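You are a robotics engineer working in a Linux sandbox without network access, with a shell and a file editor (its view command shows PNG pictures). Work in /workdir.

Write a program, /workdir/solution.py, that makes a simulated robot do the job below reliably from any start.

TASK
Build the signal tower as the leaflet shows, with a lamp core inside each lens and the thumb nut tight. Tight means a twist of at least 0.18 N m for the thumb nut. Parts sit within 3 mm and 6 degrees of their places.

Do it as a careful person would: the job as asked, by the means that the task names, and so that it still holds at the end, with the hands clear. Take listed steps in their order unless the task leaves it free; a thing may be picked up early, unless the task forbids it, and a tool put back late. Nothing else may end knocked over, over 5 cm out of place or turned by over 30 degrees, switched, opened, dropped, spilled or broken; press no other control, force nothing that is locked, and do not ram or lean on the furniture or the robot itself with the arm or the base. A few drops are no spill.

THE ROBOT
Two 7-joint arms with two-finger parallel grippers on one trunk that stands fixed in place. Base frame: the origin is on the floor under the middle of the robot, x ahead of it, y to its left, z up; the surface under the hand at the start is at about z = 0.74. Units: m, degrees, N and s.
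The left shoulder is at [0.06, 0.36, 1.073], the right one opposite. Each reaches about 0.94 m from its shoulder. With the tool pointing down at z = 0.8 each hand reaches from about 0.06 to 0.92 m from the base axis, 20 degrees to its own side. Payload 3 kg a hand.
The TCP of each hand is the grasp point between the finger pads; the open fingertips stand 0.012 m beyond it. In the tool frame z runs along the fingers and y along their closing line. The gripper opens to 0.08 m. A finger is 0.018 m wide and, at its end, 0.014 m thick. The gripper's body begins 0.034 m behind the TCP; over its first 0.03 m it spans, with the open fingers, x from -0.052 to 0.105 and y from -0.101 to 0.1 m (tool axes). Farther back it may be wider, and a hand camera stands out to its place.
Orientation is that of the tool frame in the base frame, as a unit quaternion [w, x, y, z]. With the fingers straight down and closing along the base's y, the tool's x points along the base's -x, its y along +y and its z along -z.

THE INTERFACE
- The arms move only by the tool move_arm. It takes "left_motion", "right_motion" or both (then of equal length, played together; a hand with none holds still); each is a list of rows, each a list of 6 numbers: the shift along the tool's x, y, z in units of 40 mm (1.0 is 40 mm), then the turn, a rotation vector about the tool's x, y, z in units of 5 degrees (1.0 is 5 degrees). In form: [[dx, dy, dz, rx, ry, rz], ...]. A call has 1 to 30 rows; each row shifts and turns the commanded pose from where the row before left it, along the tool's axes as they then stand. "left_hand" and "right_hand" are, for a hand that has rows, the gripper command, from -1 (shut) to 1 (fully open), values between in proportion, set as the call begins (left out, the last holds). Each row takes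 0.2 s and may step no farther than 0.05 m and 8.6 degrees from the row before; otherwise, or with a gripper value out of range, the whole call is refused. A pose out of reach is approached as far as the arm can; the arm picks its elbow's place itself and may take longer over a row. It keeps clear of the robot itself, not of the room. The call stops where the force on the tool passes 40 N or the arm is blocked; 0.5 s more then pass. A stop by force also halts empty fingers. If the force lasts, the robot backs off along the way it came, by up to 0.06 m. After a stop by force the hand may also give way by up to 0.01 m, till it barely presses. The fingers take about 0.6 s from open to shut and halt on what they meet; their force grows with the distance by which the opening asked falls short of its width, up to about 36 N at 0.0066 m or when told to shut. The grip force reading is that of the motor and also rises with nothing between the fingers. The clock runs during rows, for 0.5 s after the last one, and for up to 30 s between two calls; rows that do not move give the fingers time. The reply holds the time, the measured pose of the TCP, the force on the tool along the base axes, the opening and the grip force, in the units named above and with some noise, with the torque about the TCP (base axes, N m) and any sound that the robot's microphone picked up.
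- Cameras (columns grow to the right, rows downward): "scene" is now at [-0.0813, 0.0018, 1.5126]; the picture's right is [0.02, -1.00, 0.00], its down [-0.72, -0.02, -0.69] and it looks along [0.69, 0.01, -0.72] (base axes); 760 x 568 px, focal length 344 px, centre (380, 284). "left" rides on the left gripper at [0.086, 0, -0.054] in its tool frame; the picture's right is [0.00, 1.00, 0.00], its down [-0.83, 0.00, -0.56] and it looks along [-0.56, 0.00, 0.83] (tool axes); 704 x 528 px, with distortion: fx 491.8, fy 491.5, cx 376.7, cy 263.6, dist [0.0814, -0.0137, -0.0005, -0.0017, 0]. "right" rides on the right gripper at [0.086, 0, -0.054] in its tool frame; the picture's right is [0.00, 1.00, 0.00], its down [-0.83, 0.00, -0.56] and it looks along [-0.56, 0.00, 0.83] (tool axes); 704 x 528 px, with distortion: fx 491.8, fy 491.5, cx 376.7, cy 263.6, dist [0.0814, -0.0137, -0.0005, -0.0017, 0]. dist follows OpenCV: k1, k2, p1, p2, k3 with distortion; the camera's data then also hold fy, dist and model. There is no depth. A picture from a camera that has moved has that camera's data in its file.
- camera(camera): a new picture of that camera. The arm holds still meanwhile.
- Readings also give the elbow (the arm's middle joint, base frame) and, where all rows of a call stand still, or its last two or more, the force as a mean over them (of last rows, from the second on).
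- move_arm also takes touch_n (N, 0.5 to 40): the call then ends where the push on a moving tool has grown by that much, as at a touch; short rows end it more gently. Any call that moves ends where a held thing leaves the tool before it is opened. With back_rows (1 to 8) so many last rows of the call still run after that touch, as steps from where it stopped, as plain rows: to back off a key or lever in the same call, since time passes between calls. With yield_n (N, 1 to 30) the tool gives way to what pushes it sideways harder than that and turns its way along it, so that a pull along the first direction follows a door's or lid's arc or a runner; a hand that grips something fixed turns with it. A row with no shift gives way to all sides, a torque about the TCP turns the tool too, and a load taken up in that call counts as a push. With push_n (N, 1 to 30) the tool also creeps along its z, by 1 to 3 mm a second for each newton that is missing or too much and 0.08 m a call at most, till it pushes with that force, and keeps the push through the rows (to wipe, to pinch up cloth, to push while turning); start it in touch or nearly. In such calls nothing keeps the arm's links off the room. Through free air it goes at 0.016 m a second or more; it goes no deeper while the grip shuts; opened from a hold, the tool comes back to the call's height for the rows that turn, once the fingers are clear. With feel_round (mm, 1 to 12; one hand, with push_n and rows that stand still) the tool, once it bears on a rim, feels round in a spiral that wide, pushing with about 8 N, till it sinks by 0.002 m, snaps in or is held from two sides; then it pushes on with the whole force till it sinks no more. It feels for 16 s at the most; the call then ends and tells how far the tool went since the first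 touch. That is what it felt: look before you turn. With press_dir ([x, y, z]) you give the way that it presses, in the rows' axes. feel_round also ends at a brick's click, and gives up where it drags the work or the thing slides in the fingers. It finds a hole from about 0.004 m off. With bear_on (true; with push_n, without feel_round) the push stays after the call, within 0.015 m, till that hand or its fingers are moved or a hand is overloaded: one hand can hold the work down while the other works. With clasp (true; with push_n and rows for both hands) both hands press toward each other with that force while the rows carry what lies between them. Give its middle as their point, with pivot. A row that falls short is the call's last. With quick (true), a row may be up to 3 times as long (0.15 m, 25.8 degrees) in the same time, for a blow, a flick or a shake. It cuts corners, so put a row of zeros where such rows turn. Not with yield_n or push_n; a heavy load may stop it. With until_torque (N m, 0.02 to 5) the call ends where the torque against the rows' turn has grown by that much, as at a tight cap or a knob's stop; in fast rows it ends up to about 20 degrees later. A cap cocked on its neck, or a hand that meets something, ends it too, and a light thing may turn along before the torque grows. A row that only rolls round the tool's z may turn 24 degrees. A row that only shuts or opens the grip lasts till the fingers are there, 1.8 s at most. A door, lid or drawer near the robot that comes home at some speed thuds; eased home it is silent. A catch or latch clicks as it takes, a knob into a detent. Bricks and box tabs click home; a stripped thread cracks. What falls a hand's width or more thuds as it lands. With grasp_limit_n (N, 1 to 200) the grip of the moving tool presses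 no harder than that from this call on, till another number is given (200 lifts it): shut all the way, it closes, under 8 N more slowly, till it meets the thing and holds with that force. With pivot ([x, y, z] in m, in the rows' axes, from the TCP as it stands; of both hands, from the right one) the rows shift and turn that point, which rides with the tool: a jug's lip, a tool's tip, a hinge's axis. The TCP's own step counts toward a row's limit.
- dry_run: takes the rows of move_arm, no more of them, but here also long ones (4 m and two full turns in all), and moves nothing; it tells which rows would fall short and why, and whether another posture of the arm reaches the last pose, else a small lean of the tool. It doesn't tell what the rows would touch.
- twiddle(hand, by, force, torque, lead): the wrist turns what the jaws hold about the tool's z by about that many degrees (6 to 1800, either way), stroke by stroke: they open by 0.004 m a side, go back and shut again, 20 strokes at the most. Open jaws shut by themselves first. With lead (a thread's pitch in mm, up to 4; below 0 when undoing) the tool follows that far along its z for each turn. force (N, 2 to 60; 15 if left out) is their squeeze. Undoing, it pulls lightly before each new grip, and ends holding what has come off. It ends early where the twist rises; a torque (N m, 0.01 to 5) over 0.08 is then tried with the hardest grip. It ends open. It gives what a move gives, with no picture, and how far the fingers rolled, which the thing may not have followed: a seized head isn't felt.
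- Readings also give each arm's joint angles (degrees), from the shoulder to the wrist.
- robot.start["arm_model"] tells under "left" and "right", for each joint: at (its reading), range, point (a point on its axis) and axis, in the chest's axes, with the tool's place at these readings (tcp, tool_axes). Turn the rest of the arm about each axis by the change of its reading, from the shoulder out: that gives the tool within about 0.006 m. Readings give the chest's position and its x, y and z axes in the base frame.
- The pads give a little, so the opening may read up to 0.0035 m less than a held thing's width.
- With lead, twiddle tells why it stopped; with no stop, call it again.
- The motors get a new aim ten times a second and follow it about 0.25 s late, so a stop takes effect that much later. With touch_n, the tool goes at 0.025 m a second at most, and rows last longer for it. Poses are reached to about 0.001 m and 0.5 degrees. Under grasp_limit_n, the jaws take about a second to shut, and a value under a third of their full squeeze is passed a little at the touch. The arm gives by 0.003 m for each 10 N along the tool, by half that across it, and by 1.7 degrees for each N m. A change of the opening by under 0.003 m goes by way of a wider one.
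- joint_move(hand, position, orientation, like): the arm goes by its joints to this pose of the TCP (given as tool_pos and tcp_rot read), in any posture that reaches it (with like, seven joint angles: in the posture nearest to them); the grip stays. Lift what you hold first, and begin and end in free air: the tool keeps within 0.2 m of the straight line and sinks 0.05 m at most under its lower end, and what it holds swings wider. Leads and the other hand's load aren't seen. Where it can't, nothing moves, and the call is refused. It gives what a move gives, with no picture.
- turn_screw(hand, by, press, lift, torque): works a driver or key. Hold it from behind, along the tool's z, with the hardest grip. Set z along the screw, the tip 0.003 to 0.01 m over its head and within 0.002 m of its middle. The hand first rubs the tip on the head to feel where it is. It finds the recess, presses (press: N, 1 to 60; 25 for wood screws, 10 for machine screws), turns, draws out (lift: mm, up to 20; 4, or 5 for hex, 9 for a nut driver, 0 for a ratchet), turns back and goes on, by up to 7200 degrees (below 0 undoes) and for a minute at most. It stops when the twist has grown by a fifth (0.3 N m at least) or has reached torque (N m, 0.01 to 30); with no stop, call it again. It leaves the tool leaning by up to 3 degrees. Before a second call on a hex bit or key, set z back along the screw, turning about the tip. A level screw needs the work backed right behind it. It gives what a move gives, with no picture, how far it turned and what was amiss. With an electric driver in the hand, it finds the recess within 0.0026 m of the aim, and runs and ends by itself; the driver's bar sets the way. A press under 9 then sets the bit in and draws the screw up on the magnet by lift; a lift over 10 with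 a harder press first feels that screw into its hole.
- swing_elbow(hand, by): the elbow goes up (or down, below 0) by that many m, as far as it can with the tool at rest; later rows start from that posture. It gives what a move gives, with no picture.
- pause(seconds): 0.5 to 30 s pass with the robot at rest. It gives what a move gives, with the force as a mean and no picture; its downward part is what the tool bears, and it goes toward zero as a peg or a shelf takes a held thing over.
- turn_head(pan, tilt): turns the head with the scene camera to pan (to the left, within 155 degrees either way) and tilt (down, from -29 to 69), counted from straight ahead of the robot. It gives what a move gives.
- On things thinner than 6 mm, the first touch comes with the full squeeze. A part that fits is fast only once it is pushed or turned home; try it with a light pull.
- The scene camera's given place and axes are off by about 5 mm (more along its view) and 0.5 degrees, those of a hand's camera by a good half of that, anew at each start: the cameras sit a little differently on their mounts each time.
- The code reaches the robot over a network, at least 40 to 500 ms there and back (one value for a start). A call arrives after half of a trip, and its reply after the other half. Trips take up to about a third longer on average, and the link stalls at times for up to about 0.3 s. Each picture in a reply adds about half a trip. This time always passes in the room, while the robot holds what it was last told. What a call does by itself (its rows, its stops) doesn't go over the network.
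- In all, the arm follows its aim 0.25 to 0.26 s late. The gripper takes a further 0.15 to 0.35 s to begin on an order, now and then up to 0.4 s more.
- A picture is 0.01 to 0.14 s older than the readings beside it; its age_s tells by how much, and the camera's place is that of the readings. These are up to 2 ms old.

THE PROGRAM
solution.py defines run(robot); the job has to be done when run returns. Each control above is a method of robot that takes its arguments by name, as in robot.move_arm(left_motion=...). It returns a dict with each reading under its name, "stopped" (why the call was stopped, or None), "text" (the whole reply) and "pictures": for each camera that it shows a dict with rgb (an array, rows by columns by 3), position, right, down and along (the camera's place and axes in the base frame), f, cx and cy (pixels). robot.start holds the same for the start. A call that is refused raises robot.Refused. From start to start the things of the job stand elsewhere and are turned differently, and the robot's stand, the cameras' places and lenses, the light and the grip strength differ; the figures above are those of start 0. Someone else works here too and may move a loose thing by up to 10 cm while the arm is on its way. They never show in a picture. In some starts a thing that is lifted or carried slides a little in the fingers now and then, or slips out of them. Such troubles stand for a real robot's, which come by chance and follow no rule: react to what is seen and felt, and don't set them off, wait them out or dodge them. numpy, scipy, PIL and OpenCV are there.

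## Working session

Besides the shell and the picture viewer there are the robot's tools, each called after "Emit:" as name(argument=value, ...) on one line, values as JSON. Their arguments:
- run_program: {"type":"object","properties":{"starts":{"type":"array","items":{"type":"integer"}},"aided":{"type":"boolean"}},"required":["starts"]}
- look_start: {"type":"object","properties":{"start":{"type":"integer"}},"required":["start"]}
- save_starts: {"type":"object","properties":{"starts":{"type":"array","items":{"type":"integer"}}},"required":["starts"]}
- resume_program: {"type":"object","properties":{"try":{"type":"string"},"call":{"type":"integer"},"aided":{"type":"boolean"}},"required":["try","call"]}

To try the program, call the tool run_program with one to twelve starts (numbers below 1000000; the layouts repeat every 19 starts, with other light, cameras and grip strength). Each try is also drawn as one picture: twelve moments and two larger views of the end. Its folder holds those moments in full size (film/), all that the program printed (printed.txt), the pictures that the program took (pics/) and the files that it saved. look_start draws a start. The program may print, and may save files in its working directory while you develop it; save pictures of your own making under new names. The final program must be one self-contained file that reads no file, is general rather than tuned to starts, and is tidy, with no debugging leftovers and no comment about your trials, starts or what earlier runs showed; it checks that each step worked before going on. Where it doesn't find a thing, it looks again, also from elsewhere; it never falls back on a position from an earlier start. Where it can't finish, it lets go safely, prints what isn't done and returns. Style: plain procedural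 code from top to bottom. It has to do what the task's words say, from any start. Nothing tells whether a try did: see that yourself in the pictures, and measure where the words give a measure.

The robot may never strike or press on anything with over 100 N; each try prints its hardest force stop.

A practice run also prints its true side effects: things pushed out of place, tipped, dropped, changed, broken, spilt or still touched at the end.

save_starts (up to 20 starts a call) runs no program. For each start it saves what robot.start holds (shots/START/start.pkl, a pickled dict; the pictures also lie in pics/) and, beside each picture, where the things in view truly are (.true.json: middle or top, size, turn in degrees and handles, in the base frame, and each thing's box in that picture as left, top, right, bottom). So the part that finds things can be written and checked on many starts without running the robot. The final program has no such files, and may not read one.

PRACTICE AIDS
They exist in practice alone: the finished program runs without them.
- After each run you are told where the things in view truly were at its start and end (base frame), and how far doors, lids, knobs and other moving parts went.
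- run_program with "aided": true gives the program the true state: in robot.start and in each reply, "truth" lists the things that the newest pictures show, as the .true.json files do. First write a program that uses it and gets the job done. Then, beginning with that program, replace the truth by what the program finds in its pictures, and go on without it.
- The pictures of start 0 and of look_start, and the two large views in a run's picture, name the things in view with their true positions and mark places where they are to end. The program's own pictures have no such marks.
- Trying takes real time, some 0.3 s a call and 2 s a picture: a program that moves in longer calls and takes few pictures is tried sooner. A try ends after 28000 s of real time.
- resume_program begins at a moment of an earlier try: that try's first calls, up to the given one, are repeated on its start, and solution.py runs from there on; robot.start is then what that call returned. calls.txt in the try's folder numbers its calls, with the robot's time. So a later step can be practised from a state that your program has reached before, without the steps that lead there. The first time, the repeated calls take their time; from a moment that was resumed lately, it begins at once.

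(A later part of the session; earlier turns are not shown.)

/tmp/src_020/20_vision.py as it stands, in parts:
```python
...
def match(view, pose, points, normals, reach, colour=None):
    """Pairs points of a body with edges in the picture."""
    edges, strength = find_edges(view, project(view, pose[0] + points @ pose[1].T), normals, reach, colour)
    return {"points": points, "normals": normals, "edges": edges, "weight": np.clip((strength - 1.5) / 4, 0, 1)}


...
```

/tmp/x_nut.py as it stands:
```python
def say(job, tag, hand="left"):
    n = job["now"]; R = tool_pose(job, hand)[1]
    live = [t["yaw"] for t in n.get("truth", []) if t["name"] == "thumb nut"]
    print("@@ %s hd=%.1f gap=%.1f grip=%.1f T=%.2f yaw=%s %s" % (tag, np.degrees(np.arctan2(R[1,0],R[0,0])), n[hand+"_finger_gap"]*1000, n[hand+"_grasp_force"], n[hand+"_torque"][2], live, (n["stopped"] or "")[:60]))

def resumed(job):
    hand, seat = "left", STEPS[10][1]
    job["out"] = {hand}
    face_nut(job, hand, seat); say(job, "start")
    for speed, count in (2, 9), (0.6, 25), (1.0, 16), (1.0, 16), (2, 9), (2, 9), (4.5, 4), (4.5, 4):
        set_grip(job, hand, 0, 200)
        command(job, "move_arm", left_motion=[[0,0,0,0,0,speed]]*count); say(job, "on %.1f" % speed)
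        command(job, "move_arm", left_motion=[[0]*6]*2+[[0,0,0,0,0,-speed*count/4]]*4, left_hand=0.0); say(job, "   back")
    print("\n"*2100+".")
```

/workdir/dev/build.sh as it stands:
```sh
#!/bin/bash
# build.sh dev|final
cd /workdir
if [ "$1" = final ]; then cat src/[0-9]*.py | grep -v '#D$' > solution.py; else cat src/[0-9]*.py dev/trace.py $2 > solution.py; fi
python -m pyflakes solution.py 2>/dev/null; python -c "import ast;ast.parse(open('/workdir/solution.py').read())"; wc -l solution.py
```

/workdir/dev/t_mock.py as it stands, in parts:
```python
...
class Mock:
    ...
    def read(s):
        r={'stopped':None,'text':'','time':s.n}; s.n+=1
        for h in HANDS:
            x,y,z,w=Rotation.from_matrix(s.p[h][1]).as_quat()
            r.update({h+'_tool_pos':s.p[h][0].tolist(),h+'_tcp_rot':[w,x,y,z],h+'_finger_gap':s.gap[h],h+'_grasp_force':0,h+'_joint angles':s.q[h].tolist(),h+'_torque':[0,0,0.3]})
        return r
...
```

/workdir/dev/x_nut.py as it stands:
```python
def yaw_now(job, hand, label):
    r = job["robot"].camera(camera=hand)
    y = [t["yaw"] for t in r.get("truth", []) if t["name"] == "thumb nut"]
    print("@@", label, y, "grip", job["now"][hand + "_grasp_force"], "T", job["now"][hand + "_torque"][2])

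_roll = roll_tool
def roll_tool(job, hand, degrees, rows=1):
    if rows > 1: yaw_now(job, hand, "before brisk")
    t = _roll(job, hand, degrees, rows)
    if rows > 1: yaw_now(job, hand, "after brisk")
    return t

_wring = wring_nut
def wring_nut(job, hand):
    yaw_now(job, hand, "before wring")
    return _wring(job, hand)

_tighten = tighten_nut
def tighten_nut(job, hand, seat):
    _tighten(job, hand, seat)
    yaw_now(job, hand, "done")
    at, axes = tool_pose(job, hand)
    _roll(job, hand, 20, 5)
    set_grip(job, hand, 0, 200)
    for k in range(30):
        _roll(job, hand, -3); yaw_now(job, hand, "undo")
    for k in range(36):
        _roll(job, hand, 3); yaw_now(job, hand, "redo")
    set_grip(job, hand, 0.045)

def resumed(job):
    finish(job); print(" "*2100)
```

```bash
cd /workdir; for r in 020_start42 022_start42; do echo == $r; grep -E "twid|NUT |THREADED|IN HAND" runs/$r/printed.txt | tail -16 | sed -E 's/F=\[[^]]*\]//; s/q=\[[^]]*\]//' | cut -c1-330; done; for s in 38 39 40 41 43 44 45 46 47 48 49; do echo "-- $s"; grep -E "twid" runs/020_start$s/printed.txt | sed -E "s/.*'by': (np.float64\()?([-0-9.]*).*'lead': 1\}/\2/" | cut -c1-200; done
```

```text
== 020_start42
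 515.5 THREADED under tip=51.485
 535.2 IN HAND score=0.936 shift=[-0.356, 0.044, -0.531] tilt=-0.062
 542.1 THREADED under tip=27.58
 544.9 PLAN THUMB NUT cost=58.414 hand=left name=thumb nut pose=0 heading=100 lean=0 aside=0.0 roll=0 goal heading=110 at=[0.552, 0.061, 0.739] release=False
 560.1 IN HAND score=0.842 shift=[0.197, 0.002, -0.42] tilt=0.336
 564.1 THREADED under tip=7.279
 565.3 NUT score=0.844 off=[0.133, 0.029, 6.567]
   632.6 twid l n=0 p=[698.0, 125.2, 935.8] hd=-51 ln=0.9 gap=40.5  T=0.01  {'hand': 'left', 'by': 1800, 'force': 15, 'torque': 0.18, 'lead': 1}  ['fingers rolled: 1060.0', 'strokes: 7']
 632.6 NUT score=0.85 off=[-0.122, 0.115, 3.586]
   703.3 twid l n=0 p=[697.8, 125.3, 933.0] hd=-56 ln=0.1 gap=40.2  T=-0.02  {'hand': 'left', 'by': np.float64(1291.064), 'force': 15, 'torque': 0.18, 'lead': 1}  ['fingers rolled: 1040.0', 'strokes: 7']
 703.3 NUT score=0.816 off=[-0.163, 0.401, 0.589]
 724.6 NUT score=0.673 off=[-0.481, 0.284, 0.117]
 746.3 NUT score=0.767 off=[-0.314, 0.449, -0.245]
 767.2 NUT score=0.65 off=[-0.4, 0.308, 0.053]
 789.6 NUT score=0.765 off=[-0.438, 0.29, 0.05]
 810.8 NUT score=0.765 off=[-0.409, 0.167, 0.042]
== 022_start42
 540.4 PLAN THUMB NUT cost=58.414 hand=left name=thumb nut pose=0 heading=100 lean=0 aside=0.0 roll=0 goal heading=110 at=[0.552, 0.061, 0.739] release=False
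 556.0 IN HAND score=0.859 shift=[0.25, -0.021, -0.302] tilt=0.301
 561.2 THREADED under tip=6.999
 562.7 NUT score=0.862 off=[0.289, 0.042, 6.654]
   630.0 twid l n=0 p=[697.8, 125.3, 936.1] hd=-51 ln=-0.1 gap=40.5  T=0.02  {'hand': 'left', 'by': 1800, 'force': 15, 'torque': 0.18, 'lead': 1}  ['fingers rolled: 1060.0', 'strokes: 7']
 630.0 NUT score=0.816 off=[-0.29, 0.485, 3.424]
   701.2 twid l n=0 p=[698.0, 125.0, 932.3] hd=-57 ln=-0.0 gap=40.4  T=-0.01  {'hand': 'left', 'by': np.float64(1232.493), 'force': 15, 'torque': 0.18, 'lead': 1}  ['fingers rolled: 1040.0', 'strokes: 7']
 701.2 NUT score=0.812 off=[-0.207, 0.355, 0.802]
   736.3 twid l n=0 p=[698.1, 125.8, 934.1] hd=99 ln=0.2 gap=40.5  T=0.0  {'hand': 'left', 'by': np.float64(288.563), 'force': 15, 'torque': 0.18, 'lead': 1} STOP the twist at the wrist rose to the torque asked for ['fingers rolled: 208.0', 'strokes: 4']
 736.3 NUT score=0.781 off=[0.093, -0.461, 0.343]
 750.0 NUT score=0.762 off=[-0.24, -0.035, 0.639]
-- 38
1800  ['fingers rolled: 1040.0', 'strokes: 7']
1297.095  ['fingers rolled: 1040.0', 'strokes: 7']
-- 39
1800  ['fingers rolled: 1070.0', 'strokes: 7']
1252.932  ['fingers rolled: 1030.0', 'strokes: 7']
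-- 40
1800  ['fingers rolled: 1060.0', 'strokes: 7']
1328.054  ['fingers rolled: 1030.0', 'strokes: 7']
216.96 STOP the twist at the wrist rose to the torque asked for ['fingers rolled: 92.0', 'strokes: 3']
-- 41
1800  ['fingers rolled: 1070.0', 'strokes: 7']
1289.518  ['fingers rolled: 1030.0', 'strokes: 7']
282.973 STOP the twist at the wrist rose to the torque asked for ['fingers rolled: 74.0', 'strokes: 3']
-- 43
1800  ['fingers rolled: 1080.0', 'strokes: 7']
1471.675  ['fingers rolled: 1040.0', 'strokes: 7']
407.537  ['fingers rolled: 408.0', 'strokes: 4']
269.992 STOP the twist at the wrist rose to the torque asked for ['fingers rolled: 211.0', 'strokes: 5']
-- 44
1800  ['fingers rolled: 1050.0', 'strokes: 7']
1140.887  ['fingers rolled: 1030.0', 'strokes: 7']
279.322 STOP the twist at the wrist rose to the torque asked for ['fingers rolled: 134.0', 'strokes: 4']
-- 45
1800  ['fingers rolled: 1040.0', 'strokes: 7']
1465.028  ['fingers rolled: 1040.0', 'strokes: 7']
263.477 STOP the twist at the wrist rose to the torque asked for ['fingers rolled: 91.0', 'strokes: 3']
-- 46
1800  ['fingers rolled: 1080.0', 'strokes: 7']
1370.501  ['fingers rolled: 1050.0', 'strokes: 7']
256.03 STOP the twist at the wrist rose to the torque asked for ['fingers rolled: 99.0', 'strokes: 3']
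-- 47
1800  ['fingers rolled: 1070.0', 'strokes: 7']
1288.299  ['fingers rolled: 1030.0', 'strokes: 7']
-- 48
1800  ['fingers rolled: 1070.0', 'strokes: 7']
1186.268  ['fingers rolled: 1030.0', 'strokes: 7']
-- 49
1800  ['fingers rolled: 1080.0', 'strokes: 7']
1166.889  ['fingers rolled: 1040.0', 'strokes: 7']
```

```bash
cd /workdir; python3 - <<'E'
s=open('dev/x_nut.py').read()
s=s.replace("for k in range(30):","for k in range(24):").replace("for k in range(36):","for k in range(34):")
s=s[:s.index("def resumed")]
open('dev/x_nut.py','w').write(s)
E
dev/build.sh dev dev/x_nut.py
```

```text
1818 solution.py
```

Emit:
run_program(starts=[14,42,50,51,52,53,54,55,56,57,58,59], aided=true)

```text
start 14: the program ran to its end; ended at 745 s after 470 calls; force stops 0; side effects: none; picture: runs/023_start14/film.png
truly, at the start (base frame, m): lamp core middle [0.782, 0.43, 0.752], turned -12.0 degrees; green lens middle [0.691, 0.035, 0.755], turned 11.0 degrees; divider disc middle [0.641, 0.317, 0.747], turned -109.0 degrees; lamp core middle [0.76, 0.214, 0.752], turned -14.0 degrees; orange lens middle [0.562, 0.182, 0.755], turned -81.0 degrees; divider disc middle [0.75, 0.298, 0.747], turned 14.0 degrees; lamp core middle [0.605, 0.395, 0.752], turned 0.0 degrees; red lens middle [0.687, -0.191, 0.755], turned 79.0 degrees; buzzer middle [0.605, -0.114, 0.752], turned -159.0 degrees; top cover middle [0.615, 0.458, 0.747], turned -33.0 degrees; thumb nut middle [0.678, 0.206, 0.748], turned -174.0 degrees
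truly, at the end (base frame, m): green lens middle [0.698, 0.125, 0.79], turned 21.0 degrees; divider disc middle [0.698, 0.125, 0.846], turned -144.0 degrees; orange lens middle [0.699, 0.125, 0.828], turned 115.0 degrees; divider disc middle [0.699, 0.125, 0.809], turned -17.0 degrees; red lens middle [0.698, 0.126, 0.865], turned 121.0 degrees; buzzer middle [0.699, 0.126, 0.89], turned -150.0 degrees; top cover middle [0.699, 0.126, 0.909], turned -54.0 degrees; thumb nut middle [0.698, 0.125, 0.924], turned 0.0 degrees; grey t-shirt middle [0.565, -0.492, 0.75]; black lead middle [0.621, 0.544, 0.743]; white lead middle [0.621, 0.652, 0.743]; black plug middle [0.733, 0.517, 0.747], turned -90.0 degrees; black plug middle [0.733, 0.571, 0.747], turned -90.0 degrees; white plug middle [0.732, 0.625, 0.747], turned -90.0 degrees
 hd=-45 ln=-0.1 gap=44.8 F=[0.4, 0.5, 0.3] T=0.02 q=[-14, 35, 42, 92, -26, 63, -189]   
   743.5 move l n=30 p=[472.0, 509.2, 1030.7] hd=166 ln=1.7 gap=44.8 F=[0.4, 0.1, -0.5] T=0.03 q=[-30, -16, 11, 142, 2, 55, -36]   
   744.7 move l n=3 p=[450.0, 522.0, 1079.7] hd=180 ln=0.0 gap=44.8 F=[0.3, -0.5, 0.6] T=0.04 q=[-35, -23, 11, 140, 5, 62, -27]   
The signal tower is built and its nut is tight.

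start 42: the program ran to its end; ended at 876 s after 492 calls; force stops 0; side effects: none; picture: runs/023_start42/film.png
truly, at the start (base frame, m): lamp core middle [0.601, 0.238, 0.752], turned 154.0 degrees; green lens middle [0.756, 0.009, 0.755], turned -102.0 degrees; divider disc middle [0.582, -0.184, 0.747], turned -156.0 degrees; lamp core middle [0.719, 0.371, 0.752], turned -150.0 degrees; orange lens middle [0.695, 0.277, 0.755], turned 144.0 degrees; divider disc middle [0.721, 0.437, 0.747], turned 84.0 degrees; lamp core middle [0.784, 0.076, 0.752], turned 132.0 degrees; red lens middle [0.614, 0.145, 0.755], turned 36.0 degrees; buzzer middle [0.622, -0.048, 0.752], turned 5.0 degrees; top cover middle [0.59, 0.43, 0.747], turned 112.0 degrees; thumb nut middle [0.551, 0.06, 0.748], turned 164.0 degrees; grey t-shirt middle [0.565, -0.492, 0.75]; leaflet middle [0.91, 0.136, 0.883], turned -89.0 degrees; black lead middle [0.621, 0.544, 0.743]
truly, at the end (base frame, m): green lens middle [0.698, 0.125, 0.79], turned -82.0 degrees; divider disc middle [0.699, 0.125, 0.846], turned -52.0 degrees; orange lens middle [0.698, 0.125, 0.828], turned 133.0 degrees; divider disc middle [0.698, 0.125, 0.809], turned 54.0 degrees; red lens middle [0.699, 0.125, 0.865], turned 28.0 degrees; buzzer middle [0.699, 0.125, 0.89], turned 5.0 degrees; top cover middle [0.697, 0.125, 0.909], turned 42.0 degrees; thumb nut middle [0.698, 0.125, 0.924], turned 51.0 degrees; grey t-shirt middle [0.565, -0.492, 0.75]; black lead middle [0.621, 0.544, 0.743]; white lead middle [0.621, 0.652, 0.743]; black plug middle [0.733, 0.517, 0.747], turned -90.0 degrees; black plug middle [0.733, 0.571, 0.747], turned -90.0 degrees; white plug middle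 [0.732, 0.625, 0.747], turned -90.0 degrees
hd=-44 ln=-0.1 gap=45.4 F=[0.0, -0.2, 0.5] T=0.0 q=[-14, 35, 42, 92, -26, 63, -189]   
   874.6 move l n=30 p=[472.7, 509.8, 1027.7] hd=165 ln=1.1 gap=45.4 F=[0.3, 0.7, 0.2] T=0.02 q=[-30, -16, 10, 142, 2, 54, -36]   
   875.9 move l n=3 p=[450.0, 523.6, 1077.6] hd=180 ln=-0.2 gap=45.4 F=[-0.5, -0.4, 0.8] T=0.06 q=[-35, -22, 11, 141, 5, 61, -27]   
The signal tower is built and its nut is tight.

start 50: the program ran to its end; ended at 972 s after 429 calls; force stops 0; side effects: none; picture: runs/023_start50/film.png
truly, at the start (base frame, m): lamp core middle [0.745, 0.19, 0.752], turned -47.0 degrees; green lens middle [0.711, -0.348, 0.755], turned -123.0 degrees; divider disc middle [0.741, -0.145, 0.747], turned 26.0 degrees; lamp core middle [0.742, -0.071, 0.752], turned -152.0 degrees; orange lens middle [0.536, 0.023, 0.755], turned 70.0 degrees; divider disc middle [0.535, -0.134, 0.747], turned 118.0 degrees; lamp core middle [0.6, -0.006, 0.752], turned -113.0 degrees; red lens middle [0.544, -0.34, 0.755], turned -130.0 degrees; buzzer middle [0.634, -0.269, 0.752], turned 96.0 degrees; top cover middle [0.673, 0.113, 0.747], turned -165.0 degrees; thumb nut middle [0.707, -0.221, 0.748], turned -160.0 degrees; black lead middle [0.571, 0.294, 0.743]; black plug middle [0.683, 0.267, 0.747], turned -90.0 degrees; black plug middle [0.683, 0.321, 0.747], turned -90.0 degrees; white lead middle [0.571, 0.402, 0.743]; white plug middle [0.683, 0.375, 0.747], turned -90.0 degrees
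truly, at the end (base frame, m): green lens middle [0.649, -0.124, 0.79], turned -103.0 degrees; divider disc middle [0.648, -0.125, 0.846], turned -148.0 degrees; lamp core middle [0.648, -0.125, 0.865], turned -97.0 degrees; orange lens middle [0.649, -0.125, 0.828], turned -92.0 degrees; divider disc middle [0.648, -0.125, 0.809], turned -178.0 degrees; red lens middle [0.648, -0.125, 0.865], turned -127.0 degrees; buzzer middle [0.648, -0.124, 0.89], turned 129.0 degrees; top cover middle [0.648, -0.126, 0.909], turned 175.0 degrees; thumb nut middle [0.648, -0.125, 0.924], turned 145.0 degrees; white lead middle [0.571, 0.402, 0.743]; black lead middle [0.571, 0.294, 0.743]; grey t-shirt middle [0.515, -0.742, 0.75]; white plug middle [0.683, 0.375, 0.747], turned -90.0 degrees; white plug middle [0.683, 0.429, 0.747], turned -90.0 degrees; black plug middle [0.683, 0.321, 0.747], turned -90.0 degrees; red plug middle [0.683, 0.485, 0.747], turned -90.0 degrees
2] T=0.02 q=[27, 21, -5, 106, 2, 52, 94] {'grasp_limit_n': 20.0, 'right_hand': 0.123}  
   967.0 move r n=2 p=[647.5, -123.5, 980.2] hd=107 ln=0.0 gap=44.9 F=[0.0, 0.2, -1.4] T=-0.01 q=[27, 20, -5, 106, 2, 55, 94]   
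   971.4 move r n=17 p=[450.6, -525.0, 1080.0] hd=180 ln=-0.3 gap=44.9 F=[0.2, -0.2, 0.2] T=0.0 q=[-1, -24, -20, 140, -9, 62, -16]   
The signal tower is built and its nut is tight.

start 51: the program ran to its end; ended at 786 s after 450 calls; force stops 0; side effects: none; picture: runs/023_start51/film.png
truly, at the start (base frame, m): lamp core middle [0.584, 0.092, 0.752], turned 110.0 degrees; green lens middle [0.512, 0.123, 0.755], turned 82.0 degrees; divider disc middle [0.561, -0.001, 0.747], turned -144.0 degrees; lamp core middle [0.675, 0.277, 0.752], turned 115.0 degrees; orange lens middle [0.517, 0.402, 0.755], turned -74.0 degrees; divider disc middle [0.738, 0.161, 0.747], turned 118.0 degrees; lamp core middle [0.515, 0.198, 0.752], turned 60.0 degrees; red lens middle [0.516, 0.271, 0.755], turned -129.0 degrees; buzzer middle [0.69, -0.023, 0.752], turned -64.0 degrees; top cover middle [0.62, 0.2, 0.747], turned 118.0 degrees; thumb nut middle [0.697, -0.145, 0.748], turned 14.0 degrees; black lead middle [0.571, 0.544, 0.743]; black plug middle [0.683, 0.517, 0.747], turned -90.0 degrees; black plug middle [0.683, 0.571, 0.747], turned -90.0 degrees; white lead middle [0.571, 0.652, 0.743]; white plug middle [0.682, 0.625, 0.747], turned -90.0 degrees
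truly, at the end (base frame, m): green lens middle [0.648, 0.126, 0.79], turned -159.0 degrees; divider disc middle [0.648, 0.125, 0.809], turned -96.0 degrees; orange lens middle [0.648, 0.125, 0.828], turned -44.0 degrees; divider disc middle [0.649, 0.125, 0.847], turned 56.0 degrees; red lens middle [0.649, 0.125, 0.865], turned -134.0 degrees; buzzer middle [0.648, 0.125, 0.89], turned -91.0 degrees; top cover middle [0.648, 0.126, 0.909], turned 81.0 degrees; thumb nut middle [0.648, 0.125, 0.924], turned -75.0 degrees; grey t-shirt middle [0.515, -0.492, 0.75]; black lead middle [0.571, 0.544, 0.743]; white lead middle [0.571, 0.652, 0.743]; black plug middle [0.683, 0.517, 0.747], turned -90.0 degrees; black plug middle [0.683, 0.571, 0.747], turned -90.0 degrees; white plug middle [0.682, 0.625, 0.747], turned -90.0 degrees; white plug middle [0.682, 0.679, 0.747], turned -90.0 degrees
5, 0.6] T=-0.01 q=[44, 47, -6, 64, 5, 69, 98] {'grasp_limit_n': 20.0, 'right_hand': 0.12}  
   780.9 move r n=2 p=[646.0, 126.3, 980.3] hd=120 ln=0.1 gap=44.8 F=[-0.5, -0.2, 0.0] T=-0.01 q=[44, 46, -6, 64, 5, 71, 98]   
   785.6 move r n=20 p=[452.4, -400.7, 1079.4] hd=180 ln=0.1 gap=44.8 F=[0.4, 0.6, 0.6] T=0.02 q=[12, -28, -16, 145, -9, 63, 2]   
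The signal tower is built and its nut is tight.

start 52: the program ran to its end; ended at 693 s after 415 calls; force stops 0; side effects: none; picture: runs/023_start52/film.png
truly, at the start (base frame, m): lamp core middle [0.782, 0.43, 0.752], turned -12.0 degrees; green lens middle [0.691, 0.034, 0.755], turned 11.0 degrees; divider disc middle [0.641, 0.317, 0.747], turned -109.0 degrees; lamp core middle [0.76, 0.214, 0.752], turned -14.0 degrees; orange lens middle [0.562, 0.182, 0.755], turned -81.0 degrees; divider disc middle [0.75, 0.298, 0.747], turned 14.0 degrees; lamp core middle [0.605, 0.395, 0.752], turned 0.0 degrees; red lens middle [0.687, -0.192, 0.755], turned 79.0 degrees; buzzer middle [0.605, -0.114, 0.752], turned -159.0 degrees; top cover middle [0.615, 0.458, 0.747], turned -33.0 degrees; thumb nut middle [0.678, 0.206, 0.748], turned -174.0 degrees; black lead middle [0.621, 0.544, 0.743]; black plug middle [0.733, 0.517, 0.747], turned -90.0 degrees; black plug middle [0.733, 0.571, 0.747], turned -90.0 degrees; white lead middle [0.621, 0.652, 0.743]
truly, at the end (base frame, m): green lens middle [0.698, 0.125, 0.79], turned 21.0 degrees; divider disc middle [0.699, 0.124, 0.846], turned -144.0 degrees; orange lens middle [0.698, 0.124, 0.828], turned 116.0 degrees; divider disc middle [0.698, 0.124, 0.809], turned -17.0 degrees; red lens middle [0.699, 0.125, 0.865], turned 122.0 degrees; buzzer middle [0.699, 0.125, 0.89], turned -148.0 degrees; top cover middle [0.699, 0.125, 0.909], turned -42.0 degrees; thumb nut middle [0.698, 0.125, 0.924], turned -5.0 degrees; grey t-shirt middle [0.565, -0.492, 0.75]; black lead middle [0.621, 0.544, 0.743]; white lead middle [0.621, 0.652, 0.743]; black plug middle [0.733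, 0.517, 0.747], turned -90.0 degrees; black plug middle [0.733, 0.571, 0.747], turned -90.0 degrees
38 ln=0.1 gap=44.9 F=[0.2, -0.1, 0.4] T=-0.02 q=[-14, 35, 42, 92, -25, 63, -183]   
   691.4 move l n=30 p=[472.2, 508.0, 1027.7] hd=166 ln=1.4 gap=44.9 F=[-0.1, 0.4, -0.6] T=-0.01 q=[-30, -16, 10, 142, 2, 54, -36]   
   692.6 move l n=3 p=[447.9, 521.4, 1080.4] hd=-180 ln=0.2 gap=44.9 F=[-0.6, -0.5, 0.0] T=0.01 q=[-35, -23, 11, 140, 5, 62, -26]   
The signal tower is built and its nut is tight.

start 53: the program ran to its end; ended at 875 s after 499 calls; force stops 0; side effects: none; picture: runs/023_start53/film.png
truly, at the start (base frame, m): lamp core middle [0.504, 0.023, 0.752], turned -112.0 degrees; green lens middle [0.612, -0.169, 0.755], turned -78.0 degrees; divider disc middle [0.744, 0.137, 0.747], turned 146.0 degrees; lamp core middle [0.738, 0.07, 0.752], turned -20.0 degrees; orange lens middle [0.735, 0.239, 0.755], turned -75.0 degrees; divider disc middle [0.499, 0.173, 0.747], turned 103.0 degrees; lamp core middle [0.494, 0.314, 0.752], turned 141.0 degrees; red lens middle [0.705, -0.222, 0.755], turned -147.0 degrees; buzzer middle [0.506, -0.247, 0.752], turned 86.0 degrees; top cover middle [0.575, 0.258, 0.747], turned 65.0 degrees; thumb nut middle [0.716, -0.015, 0.748], turned -172.0 degrees; black lead middle [0.571, 0.494, 0.743]; black plug middle [0.683, 0.467, 0.747], turned -90.0 degrees
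truly, at the end (base frame, m): green lens middle [0.649, 0.075, 0.79], turned -55.0 degrees; divider disc middle [0.648, 0.076, 0.846], turned 71.0 degrees; orange lens middle [0.648, 0.075, 0.828], turned 22.0 degrees; divider disc middle [0.649, 0.075, 0.809], turned 88.0 degrees; red lens middle [0.648, 0.075, 0.865], turned 15.0 degrees; buzzer middle [0.648, 0.075, 0.89], turned 86.0 degrees; top cover middle [0.647, 0.075, 0.909], turned 16.0 degrees; thumb nut middle [0.648, 0.075, 0.924], turned 149.0 degrees; grey t-shirt middle [0.515, -0.542, 0.75]; black lead middle [0.571, 0.494, 0.743]; white lead middle [0.571, 0.602, 0.743]; black plug middle [0.683, 0.521, 0.747], turned -90.0 degrees; black plug middle [0.683, 0.467, 0.747], turned -90.0 degrees; white plug middle [0.683, 0.575, 0.747], turned -90.0 degrees; white plug middle [0.683, 0.629, 0.747], turned -90.0 degrees; red plug middle [0.683, 0.685, 0.747], turned -90.0 degrees
-0.1] T=0.03 q=[41, 39, -6, 78, 4, 63, 97] {'grasp_limit_n': 20.0, 'right_hand': 0.133}  
   869.2 move r n=2 p=[646.4, 75.3, 979.2] hd=117 ln=-0.1 gap=45.3 F=[-0.9, 0.0, 0.5] T=-0.05 q=[41, 38, -6, 77, 4, 65, 97]   
   874.8 move r n=20 p=[448.6, -420.6, 1080.1] hd=180 ln=0.2 gap=45.3 F=[-0.3, 0.0, -0.5] T=0.03 q=[10, -29, -17, 145, -10, 63, 0]   
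The signal tower is built and its nut is tight.

start 54: the program ran to its end; ended at 850 s after 442 calls; force stops 0; side effects: none; picture: runs/023_start54/film.png
truly, at the start (base frame, m): lamp core middle [0.73, 0.175, 0.752], turned 137.0 degrees; green lens middle [0.532, -0.075, 0.755], turned 82.0 degrees; divider disc middle [0.53, 0.102, 0.747], turned -154.0 degrees; lamp core middle [0.539, 0.194, 0.752], turned 7.0 degrees; orange lens middle [0.687, 0.257, 0.755], turned 74.0 degrees; divider disc middle [0.639, 0.167, 0.747], turned 108.0 degrees; lamp core middle [0.521, 0.016, 0.752], turned -95.0 degrees; red lens middle [0.616, -0.031, 0.755], turned -17.0 degrees; buzzer middle [0.503, -0.219, 0.752], turned 101.0 degrees; top cover middle [0.578, 0.32, 0.747], turned -110.0 degrees; thumb nut middle [0.697, -0.055, 0.748], turned -145.0 degrees; black lead middle [0.571, 0.494, 0.743]; black plug middle [0.683, 0.467, 0.747], turned -90.0 degrees
truly, at the end (base frame, m): green lens middle [0.648, 0.075, 0.79], turned -31.0 degrees; divider disc middle [0.648, 0.074, 0.809], turned -179.0 degrees; orange lens middle [0.648, 0.074, 0.828], turned -166.0 degrees; divider disc middle [0.648, 0.075, 0.847], turned 106.0 degrees; red lens middle [0.648, 0.075, 0.865], turned -21.0 degrees; buzzer middle [0.648, 0.076, 0.89], turned 155.0 degrees; top cover middle [0.649, 0.075, 0.909], turned -172.0 degrees; thumb nut middle [0.648, 0.075, 0.924], turned 61.0 degrees; grey t-shirt middle [0.515, -0.542, 0.75]; black lead middle [0.571, 0.494, 0.743]; white lead middle [0.571, 0.602, 0.743]; black plug middle [0.683, 0.521, 0.747], turned -90.0 degrees; black plug middle [0.683, 0.467, 0.747], turned -90.0 degrees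; white plug middle [0.683, 0.575, 0.747], turned -90.0 degrees; white plug middle [0.683, 0.629, 0.747], turned -90.0 degrees; red plug middle [0.683, 0.685, 0.747], turned -90.0 degrees
 0.2] T=0.0 q=[41, 39, -6, 77, 4, 64, 98] {'grasp_limit_n': 20.0, 'right_hand': 0.13}  
   844.9 move r n=2 p=[646.5, 75.0, 979.9] hd=116 ln=-0.3 gap=45.2 F=[0.0, -0.5, 0.0] T=-0.03 q=[41, 38, -6, 76, 4, 66, 98]   
   850.0 move r n=20 p=[450.8, -425.1, 1076.5] hd=-180 ln=-0.2 gap=45.2 F=[-0.4, 0.8, 0.6] T=-0.01 q=[10, -28, -18, 145, -9, 62, -2]   
The signal tower is built and its nut is tight.

start 55: the program ran to its end; ended at 1058 s after 539 calls; force stops 0; side effects: none; picture: runs/023_start55/film.png
truly, at the start (base frame, m): lamp core middle [0.628, 0.286, 0.752], turned 15.0 degrees; green lens middle [0.736, -0.117, 0.755], turned -172.0 degrees; divider disc middle [0.724, 0.152, 0.747], turned -11.0 degrees; lamp core middle [0.707, 0.448, 0.752], turned -104.0 degrees; orange lens middle [0.621, 0.36, 0.755], turned 179.0 degrees; divider disc middle [0.537, 0.303, 0.747], turned -162.0 degrees; lamp core middle [0.522, 0.489, 0.752], turned 5.0 degrees; red lens middle [0.518, 0.054, 0.755], turned -142.0 degrees; buzzer middle [0.524, -0.142, 0.752], turned -9.0 degrees; top cover middle [0.569, 0.216, 0.747], turned -122.0 degrees; thumb nut middle [0.727, -0.003, 0.748], turned 90.0 degrees; black lead middle [0.571, 0.544, 0.743]; black plug middle [0.683, 0.517, 0.747], turned -90.0 degrees; black plug middle [0.683, 0.571, 0.747], turned -90.0 degrees; white lead middle [0.571, 0.652, 0.743]; white plug middle [0.683, 0.625, 0.747], turned -90.0 degrees
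truly, at the end (base frame, m): green lens middle [0.648, 0.125, 0.79], turned -171.0 degrees; divider disc middle [0.649, 0.125, 0.809], turned -95.0 degrees; orange lens middle [0.649, 0.125, 0.828], turned 179.0 degrees; divider disc middle [0.648, 0.125, 0.847], turned 155.0 degrees; lamp core middle [0.648, 0.125, 0.865], turned -139.0 degrees; red lens middle [0.647, 0.124, 0.865], turned 64.0 degrees; buzzer middle [0.647, 0.125, 0.89], turned 85.0 degrees; top cover middle [0.649, 0.125, 0.909], turned -153.0 degrees; thumb nut middle [0.648, 0.125, 0.924], turned 61.0 degrees; grey t-shirt middle [0.515, -0.492, 0.75]; black lead middle [0.571, 0.544, 0.743]; white lead middle [0.571, 0.652, 0.743]; black plug middle [0.683, 0.517, 0.747], turned -90.0 degrees; black plug middle [0.683, 0.571, 0.747], turned -90.0 degrees; white plug middle [0.683, 0.625, 0.747], turned -90.0 degrees; white plug middle [0.683, 0.679, 0.747], turned -90.0 degrees
1, 0.7] T=0.03 q=[43, 47, -6, 64, 5, 69, 98] {'grasp_limit_n': 20.0, 'right_hand': 0.142}  
  1052.6 move r n=2 p=[648.9, 125.7, 980.5] hd=120 ln=0.1 gap=45.7 F=[0.0, 0.1, 0.5] T=0.0 q=[43, 46, -6, 63, 5, 71, 98]   
  1057.4 move r n=20 p=[450.7, -397.9, 1081.3] hd=-180 ln=-0.1 gap=45.7 F=[0.3, 0.3, -0.6] T=-0.02 q=[11, -29, -16, 145, -8, 63, 2]   
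The signal tower is built and its nut is tight.

start 56: the program ran to its end; ended at 727 s after 403 calls; force stops 0; side effects: none; picture: runs/023_start56/film.png
truly, at the start (base frame, m): lamp core middle [0.744, 0.465, 0.752], turned -2.0 degrees; green lens middle [0.716, 0.04, 0.755], turned 132.0 degrees; divider disc middle [0.535, -0.065, 0.747], turned -82.0 degrees; lamp core middle [0.681, 0.321, 0.752], turned -170.0 degrees; orange lens middle [0.676, 0.225, 0.755], turned -167.0 degrees; divider disc middle [0.801, 0.329, 0.747], turned 124.0 degrees; lamp core middle [0.503, 0.115, 0.752], turned 153.0 degrees; red lens middle [0.512, 0.052, 0.755], turned -180.0 degrees; buzzer middle [0.654, -0.078, 0.752], turned 134.0 degrees; top cover middle [0.571, 0.245, 0.747], turned 97.0 degrees; thumb nut middle [0.729, -0.173, 0.748], turned 148.0 degrees; black lead middle [0.571, 0.544, 0.743]; black plug middle [0.683, 0.517, 0.747], turned -90.0 degrees
truly, at the end (base frame, m): green lens middle [0.648, 0.125, 0.79], turned 33.0 degrees; divider disc middle [0.648, 0.125, 0.846], turned -57.0 degrees; orange lens middle [0.647, 0.125, 0.828], turned 139.0 degrees; divider disc middle [0.648, 0.125, 0.809], turned 103.0 degrees; red lens middle [0.649, 0.125, 0.865], turned 22.0 degrees; buzzer middle [0.648, 0.125, 0.89], turned 135.0 degrees; top cover middle [0.649, 0.125, 0.909], turned 57.0 degrees; thumb nut middle [0.648, 0.125, 0.924], turned 80.0 degrees; grey t-shirt middle [0.515, -0.492, 0.75]; black lead middle [0.571, 0.544, 0.743]; white lead middle [0.571, 0.652, 0.743]; black plug middle [0.683, 0.517, 0.747], turned -90.0 degrees; black plug middle [0.683, 0.571, 0.747], turned -90.0 degrees; white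 plug middle [0.683, 0.625, 0.747], turned -90.0 degrees; white plug middle [0.683, 0.679, 0.747], turned -90.0 degrees
0, 0.3] T=-0.03 q=[43, 47, -6, 65, 4, 69, 92] {'grasp_limit_n': 20.0, 'right_hand': 0.112}  
   722.5 move r n=2 p=[648.0, 124.6, 979.5] hd=125 ln=0.1 gap=44.5 F=[0.1, 0.8, 0.3] T=-0.01 q=[43, 46, -6, 63, 4, 71, 92]   
   727.2 move r n=20 p=[445.8, -394.5, 1079.9] hd=180 ln=-0.1 gap=44.5 F=[0.4, 0.9, 0.1] T=0.03 q=[12, -30, -16, 146, -9, 63, 3]   
The signal tower is built and its nut is tight.

start 57: the program ran to its end; ended at 701 s after 395 calls; force stops 0; side effects: none; picture: runs/023_start57/film.png
truly, at the start (base frame, m): lamp core middle [0.744, -0.082, 0.752], turned -97.0 degrees; green lens middle [0.742, -0.18, 0.755], turned -166.0 degrees; divider disc middle [0.516, -0.023, 0.747], turned 69.0 degrees; lamp core middle [0.683, 0.151, 0.752], turned -84.0 degrees; orange lens middle [0.601, 0.247, 0.755], turned 71.0 degrees; divider disc middle [0.608, 0.356, 0.747], turned 27.0 degrees; lamp core middle [0.7, -0.116, 0.752], turned 169.0 degrees; red lens middle [0.563, 0.131, 0.755], turned -158.0 degrees; buzzer middle [0.567, -0.239, 0.752], turned -88.0 degrees; top cover middle [0.742, 0.351, 0.747], turned -153.0 degrees; thumb nut middle [0.749, 0.004, 0.748], turned 0.0 degrees
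truly, at the end (base frame, m): green lens middle [0.648, 0.074, 0.79], turned -106.0 degrees; divider disc middle [0.648, 0.074, 0.809], turned 100.0 degrees; orange lens middle [0.647, 0.074, 0.828], turned -179.0 degrees; divider disc middle [0.648, 0.075, 0.847], turned -35.0 degrees; red lens middle [0.648, 0.075, 0.865], turned -33.0 degrees; buzzer middle [0.648, 0.075, 0.89], turned -75.0 degrees; top cover middle [0.648, 0.074, 0.909], turned -150.0 degrees; thumb nut middle [0.648, 0.075, 0.924], turned -48.0 degrees; black lead middle [0.571, 0.494, 0.743]; grey t-shirt middle [0.515, -0.542, 0.75]; white lead middle [0.571, 0.602, 0.743]; black plug middle [0.683, 0.521, 0.747], turned -90.0 degrees; black plug middle [0.683, 0.467, 0.747], turned -90.0 degrees; white plug middle [0.683, 0.575, 0.747], turned -90.0 degrees; white plug middle [0.683, 0.629, 0.747], turned -90.0 degrees; red plug middle [0.683, 0.685, 0.747], turned -90.0 degrees
0.3, 0.1] T=-0.01 q=[40, 39, -5, 78, 4, 63, 92] {'grasp_limit_n': 20.0, 'right_hand': 0.115}  
   696.1 move r n=2 p=[646.4, 74.3, 979.0] hd=123 ln=0.1 gap=44.6 F=[0.0, 0.0, 0.8] T=-0.04 q=[40, 38, -5, 77, 3, 65, 92]   
   701.0 move r n=20 p=[449.2, -421.9, 1080.9] hd=180 ln=0.0 gap=44.6 F=[0.7, 0.2, 0.6] T=0.02 q=[7, -28, -15, 145, -8, 63, -2]   
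The signal tower is built and its nut is tight.

start 58: the program ran to its end; ended at 898 s after 436 calls; force stops 0; side effects: none; picture: runs/023_start58/film.png
truly, at the start (base frame, m): lamp core middle [0.707, 0.388, 0.752], turned -54.0 degrees; green lens middle [0.832, -0.104, 0.755], turned -32.0 degrees; divider disc middle [0.625, 0.009, 0.747], turned 104.0 degrees; lamp core middle [0.807, 0.384, 0.752], turned -34.0 degrees; orange lens middle [0.616, 0.089, 0.755], turned -23.0 degrees; divider disc middle [0.639, 0.311, 0.747], turned 70.0 degrees; lamp core middle [0.718, 0.048, 0.752], turned -137.0 degrees; red lens middle [0.826, 0.021, 0.755], turned 104.0 degrees; buzzer middle [0.711, -0.05, 0.752], turned 51.0 degrees; top cover middle [0.813, 0.214, 0.747], turned 21.0 degrees; thumb nut middle [0.828, 0.279, 0.748], turned -66.0 degrees
truly, at the end (base frame, m): green lens middle [0.749, 0.125, 0.79], turned -112.0 degrees; divider disc middle [0.749, 0.125, 0.809], turned 120.0 degrees; orange lens middle [0.749, 0.125, 0.828], turned -22.0 degrees; divider disc middle [0.749, 0.125, 0.847], turned 39.0 degrees; red lens middle [0.748, 0.124, 0.865], turned 18.0 degrees; buzzer middle [0.748, 0.125, 0.89], turned -78.0 degrees; top cover middle [0.748, 0.126, 0.909], turned -68.0 degrees; thumb nut middle [0.748, 0.125, 0.924], turned 163.0 degrees; grey t-shirt middle [0.615, -0.492, 0.75]; black lead middle [0.671, 0.544, 0.743]; white lead middle [0.671, 0.652, 0.743]
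hd=-41 ln=-0.2 gap=45.1 F=[0.0, 0.9, -0.5] T=-0.03 q=[-8, 43, 38, 77, -27, 69, -189]   
   896.1 move l n=30 p=[479.4, 509.6, 1031.1] hd=165 ln=1.6 gap=45.1 F=[1.4, 0.5, -0.2] T=-0.02 q=[-26, -14, 7, 141, 0, 55, -35]   
   897.6 move l n=3 p=[451.2, 523.3, 1081.2] hd=180 ln=0.2 gap=45.1 F=[-0.2, 0.5, -0.3] T=0.03 q=[-31, -22, 8, 140, 3, 62, -26]   
The signal tower is built and its nut is tight.

start 59: the program ran to its end; ended at 701 s after 381 calls; force stops 0; side effects: none; picture: runs/023_start59/film.png
truly, at the start (base frame, m): lamp core middle [0.523, 0.021, 0.752], turned 130.0 degrees; green lens middle [0.735, -0.26, 0.755], turned -19.0 degrees; divider disc middle [0.543, -0.255, 0.747], turned -81.0 degrees; lamp core middle [0.571, -0.19, 0.752], turned -31.0 degrees; orange lens middle [0.601, 0.274, 0.755], turned 5.0 degrees; divider disc middle [0.725, 0.195, 0.747], turned 40.0 degrees; lamp core middle [0.738, 0.029, 0.752], turned 44.0 degrees; red lens middle [0.724, -0.175, 0.755], turned 25.0 degrees; buzzer middle [0.664, 0.091, 0.752], turned 164.0 degrees; top cover middle [0.577, -0.09, 0.747], turned -74.0 degrees; thumb nut middle [0.588, -0.35, 0.748], turned -95.0 degrees
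truly, at the end (base frame, m): green lens middle [0.648, -0.024, 0.79], turned -158.0 degrees; divider disc middle [0.648, -0.025, 0.846], turned -47.0 degrees; orange lens middle [0.648, -0.025, 0.828], turned 172.0 degrees; divider disc middle [0.648, -0.025, 0.809], turned 10.0 degrees; red lens middle [0.648, -0.025, 0.865], turned -93.0 degrees; buzzer middle [0.648, -0.026, 0.89], turned 142.0 degrees; top cover middle [0.647, -0.024, 0.909], turned -66.0 degrees; thumb nut middle [0.648, -0.025, 0.924], turned 109.0 degrees; black lead middle [0.571, 0.394, 0.743]; white lead middle [0.571, 0.502, 0.743]; grey t-shirt middle [0.515, -0.642, 0.75]; black plug middle [0.683, 0.421, 0.747], turned -90.0 degrees; white plug middle [0.683, 0.475, 0.747], turned -90.0 degrees; black plug middle [0.683, 0.367, 0.747], turned -90.0 degrees; white plug middle [0.683, 0.529, 0.747], turned -90.0 degrees; red plug middle [0.683, 0.585, 0.747], turned -90.0 degrees
-0.1] T=0.03 q=[34, 29, -6, 95, 3, 57, 92] {'grasp_limit_n': 20.0, 'right_hand': 0.123}  
   695.9 move r n=2 p=[649.3, -24.7, 980.1] hd=115 ln=0.1 gap=44.9 F=[0.0, 0.4, -0.5] T=-0.01 q=[34, 28, -6, 94, 3, 59, 92]   
   700.6 move r n=19 p=[447.4, -471.9, 1079.5] hd=180 ln=-0.2 gap=44.9 F=[0.9, -0.7, -0.2] T=0.0 q=[6, -27, -20, 144, -10, 63, -7]   
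The signal tower is built and its nut is tight.
```

```bash
cd /workdir; grep -H "^Step\|^Not done\|^Getting\|UNEXPECTED" runs/023_*/printed.txt | cut -c1-200; python3 - <<'E'
import re,glob,numpy as np
for f in sorted(glob.glob('runs/023_*/printed.txt')):
    L=[l for l in open(f) if l.startswith('@@')]
    rows=[]
    for l in L:
        m=re.match(r'@@ (.*) \[(.*)\] grip (\S+) T (\S+)',l)
        rows.append((m[1],float(m[2]) if m[2] else np.nan,float(m[3]),float(m[4])))
    y=np.degrees(np.unwrap(np.radians([r[1] for r in rows])))
    done=[i for i,r in enumerate(rows) if r[0]=='done'][0]; y-=y[done]
    print(f[5:16],'grip',np.median([r[2] for r in rows if r[0]=='undo']),' '.join('%s%d'%({'before wring':'|','before brisk':'s','after brisk':'b','done':'='}[r[0]],v) for r,v in zip(rows[:done+1],y)))
    for kind in 'undo','redo':
        pts=[(v,r[3]) for r,v in zip(rows,y) if r[0]==kind]
        print('    ',kind,' '.join('%d:%d'%(v,abs(t)*100) for v,t in pts))
E
```

```text
runs/023_start42/printed.txt:Step 7, lamp core: the lamp core is no longer where it was
runs/023_start50/printed.txt:Step 9, buzzer: the buzzer is no longer where it was
runs/023_start53/printed.txt:Step 1, lamp core: the lamp core is no longer where it was
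runs/023_start54/printed.txt:Step 10, top cover: the top cover is no longer where it was
runs/023_start55/printed.txt:Step 1, lamp core: the lamp core is no longer where it was
runs/023_start55/printed.txt:Step 2, green lens: the green lens slipped out of the fingers
runs/023_start55/printed.txt:Step 9, buzzer: the buzzer slipped out of the fingers
runs/023_start58/printed.txt:Step 9, buzzer: the buzzer is no longer where it was
023_start14 grip 20.0 |57 s32 b13 |13 s10 b9 |9 s7 b3 |3 s1 b0 =0
     undo 0:14 1:7 1:4 2:9 2:7 2:4 2:1 2:1 2:2 2:7 3:24 3:13 4:12 4:10 4:3 4:3 5:9 5:0 5:8 5:2 5:16 5:20 6:16 6:11
     redo 7:3 7:11 6:12 6:18 6:11 5:18 5:18 5:10 5:9 5:3 5:4 5:4 5:13 4:17 4:20 4:12 4:17 3:11 3:12 3:11 3:5 3:0 3:8 3:15 3:18 2:16 2:14 2:10 2:11 2:13 2:2 2:2 2:1 2:17
023_start42 grip 22.0 |194 s149 b93 |93 s49 b13 |13 s10 b7 |7 s4 b0 =0
     undo 1:11 1:5 1:2 1:2 1:13 2:26 4:10 7:28 10:12 11:18 12:18 12:12 13:13 13:10 13:10 14:11 14:9 14:3 14:3 14:23 17:18 20:19 23:21 26:22
     redo 25:17 23:9 21:23 18:22 15:22 13:24 12:21 12:18 12:13 11:15 11:15 11:8 11:7 11:2 11:7 11:22 10:24 9:22 9:16 9:19 9:17 8:13 8:16 8:8 8:9 8:11 8:22 7:21 7:26 6:19 6:16 6:15 6:10 6:8
023_start50 grip 36.95 |97 s53 b1 |1 =0
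     undo 0:1 1:20 1:11 1:12 2:13 2:4 2:18 3:26 4:27 7:28 10:30 13:37 16:25 19:27 22:21 25:27 28:27 31:14 34:26 37:16 40:6 43:5 46:19 49:9
     redo 49:21 47:22 44:20 42:19 39:20 36:28 34:22 31:22 28:25 26:34 23:32 20:32 17:30 15:28 13:42 12:36 11:34 10:28 10:28 9:15 9:13 9:15 9:8 9:15 8:30 8:39 7:37 6:30 6:27 5:31 4:31 4:14 4:3 4:14
023_start51 grip 26.15 |191 s146 b80 |80 s39 b7 |7 s4 b3 |3 s1 b0 =0
     undo 1:22 1:15 2:20 2:14 3:13 3:12 3:4 3:2 3:3 3:5 4:11 4:32 5:16 5:15 6:10 6:15 6:9 6:10 7:3 7:2 7:12 7:21 8:25 9:13
     redo 9:2 9:17 9:27 8:27 8:21 7:20 7:8 7:5 7:2 7:6 7:2 7:12 7:17 6:22 6:22 6:20 5:16 5:12 5:15 5:11 5:3 5:5 5:16 5:24 4:27 4:21 3:18 3:11 3:14 3:10 3:5 3:0 3:2 3:23
023_start52 grip 45.1 |211 s168 b107 |105 s62 b1 |1 =0
     undo 0:24 1:21 1:16 2:13 2:8 2:6 2:1 2:21 3:26 5:34 8:25 11:28 13:24 16:20 19:35 22:17 25:14 28:17 31:19 35:23 37:21 40:22 44:15 47:21
     redo 47:14 45:20 42:17 39:20 37:28 34:36 31:24 28:27 26:24 23:21 20:35 17:27 15:31 12:28 9:47 7:40 4:48 2:43 2:19 1:34 1:30 0:21 0:9 0:17 0:10 0:4 0:25 -1:35 -2:38 -2:36 -3:39 -3:32 -4:21 -4:19
023_start53 grip 23.9 |214 s169 b103 |103 s69 b11 |11 s8 b6 |6 |5 s2 b0 =0
     undo 0:18 1:4 1:3 1:5 1:3 1:27 2:20 2:23 3:24 3:15 4:10 4:12 4:11 4:5 4:10 5:5 5:18 5:20 6:21 7:11 7:20 7:11 8:20 8:0
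     redo 8:15 8:12 8:7 8:4 8:3 8:17 7:28 7:30 6:20 6:16 6:16 5:19 5:14 5:12 5:6 5:3 5:20 5:25 4:18 4:22 3:19 3:13 3:20 3:11 3:11 3:4 3:5 3:21 2:27 2:20 1:20 1:17 1:17 1:9
023_start54 grip 23.95 |57 s37 b5 |5 s3 b3 |3 s1 b0 =0
     undo 0:8 0:6 0:8 0:4 0:7 0:13 0:22 1:18 1:10 2:11 2:13 2:12 3:11 3:6 3:1 3:1 3:5 3:22 5:20 5:17 6:20 6:7 7:7 7:13
     redo 7:11 7:5 7:4 7:1 7:5 7:19 6:17 6:15 5:20 5:7 5:9 5:7 5:7 5:1 5:1 5:12 5:20 4:18 4:21 3:12 3:17 3:9 3:6 3:1 3:6 3:4 3:13 2:24 2:19 2:17 1:21 1:12 1:8 1:8
023_start55 grip 20.6 |51 s31 b8 |8 s7 b5 |5 s3 b2 |2 s1 b0 =0
     undo 0:6 0:4 0:7 0:1 0:13 1:22 1:16 1:11 2:12 2:12 3:8 3:11 3:7 3:3 3:4 3:4 3:14 4:20 5:21 5:14 5:10 6:17 6:13 6:6
     redo 6:13 6:7 6:7 6:7 6:5 6:1 5:12 5:19 5:19 4:17 4:15 4:11 4:10 4:16 4:3 4:0 4:8 4:17 3:18 3:15 3:17 3:8 3:10 3:8 3:3 3:4 3:5 3:10 2:20 2:16 2:14 2:14 1:17 1:8
023_start56 grip 33.95 |77 s35 b1 |1 =0
     undo 0:24 1:28 2:25 2:12 3:12 3:11 4:7 4:9 4:6 4:22 5:22 7:34 10:28 13:33 15:13 18:26 21:25 25:16 27:19 30:22 33:17 36:11 40:10 43:14
     redo 42:10 41:20 39:30 36:20 33:24 30:31 27:26 25:21 22:28 19:35 17:28 14:34 11:28 11:28 10:33 9:23 9:26 9:19 8:15 8:12 8:3 8:10 8:23 7:42 6:38 6:23 5:28 5:30 4:21 4:15 4:18 4:13 4:2 4:19
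023_start57 grip 45.0 |96 s59 b1 |1 =0
     undo 0:19 1:23 1:19 1:18 2:12 2:3 2:17 2:28 3:39 6:38 8:28 11:36 15:20 17:40 20:35 22:38 26:26 29:32 32:17 35:14 38:17 41:24 45:9 48:10
     redo 47:20 46:11 43:22 41:23 38:22 35:25 33:25 30:23 27:37 24:35 22:39 19:35 16:43 14:37 12:41 10:43 9:34 9:30 8:33 8:18 8:22 7:13 7:8 7:13 7:24 7:44 6:41 5:37 5:36 3:32 3:28 3:19 3:19 3:5
023_start58 grip 20.05 |37 s11 b8 |8 s5 b5 |5 s2 b0 =0
     undo 1:14 2:28 2:13 3:16 3:15 4:5 4:8 4:7 4:11 4:6 4:2 4:6 5:19 8:25 11:17 14:16 16:17 19:9 22:13 24:10 29:9 31:11 35:13 37:19
     redo 37:14 35:14 31:17 29:12 26:17 23:20 21:19 18:19 15:19 12:12 12:9 11:14 11:8 11:6 11:7 11:11 11:6 11:4 11:0 11:18 10:17 10:14 9:19 9:13 9:7 9:8 9:5 9:5 9:2 9:6 8:18 8:21 7:16 7:18
023_start59 grip 42.9 |92 s48 b2 |2 =0
     undo 1:20 1:20 2:6 2:5 2:7 2:12 2:26 5:26 8:23 10:32 13:14 16:16 19:24 22:15 25:19 28:22 31:18 34:21 37:10 40:12 43:10 47:11 49:19 52:7
     redo 52:19 49:20 47:20 44:21 41:16 38:14 35:25 32:18 30:23 27:36 24:25 21:28 19:21 16:38 13:30 10:34 8:40 5:36 2:40 0:38 -2:38 -2:28 -4:28 -4:28 -4:23 -5:17 -5:14 -5:7 -5:6 -5:22 -5:31 -5:35 -7:33 -7:30
```

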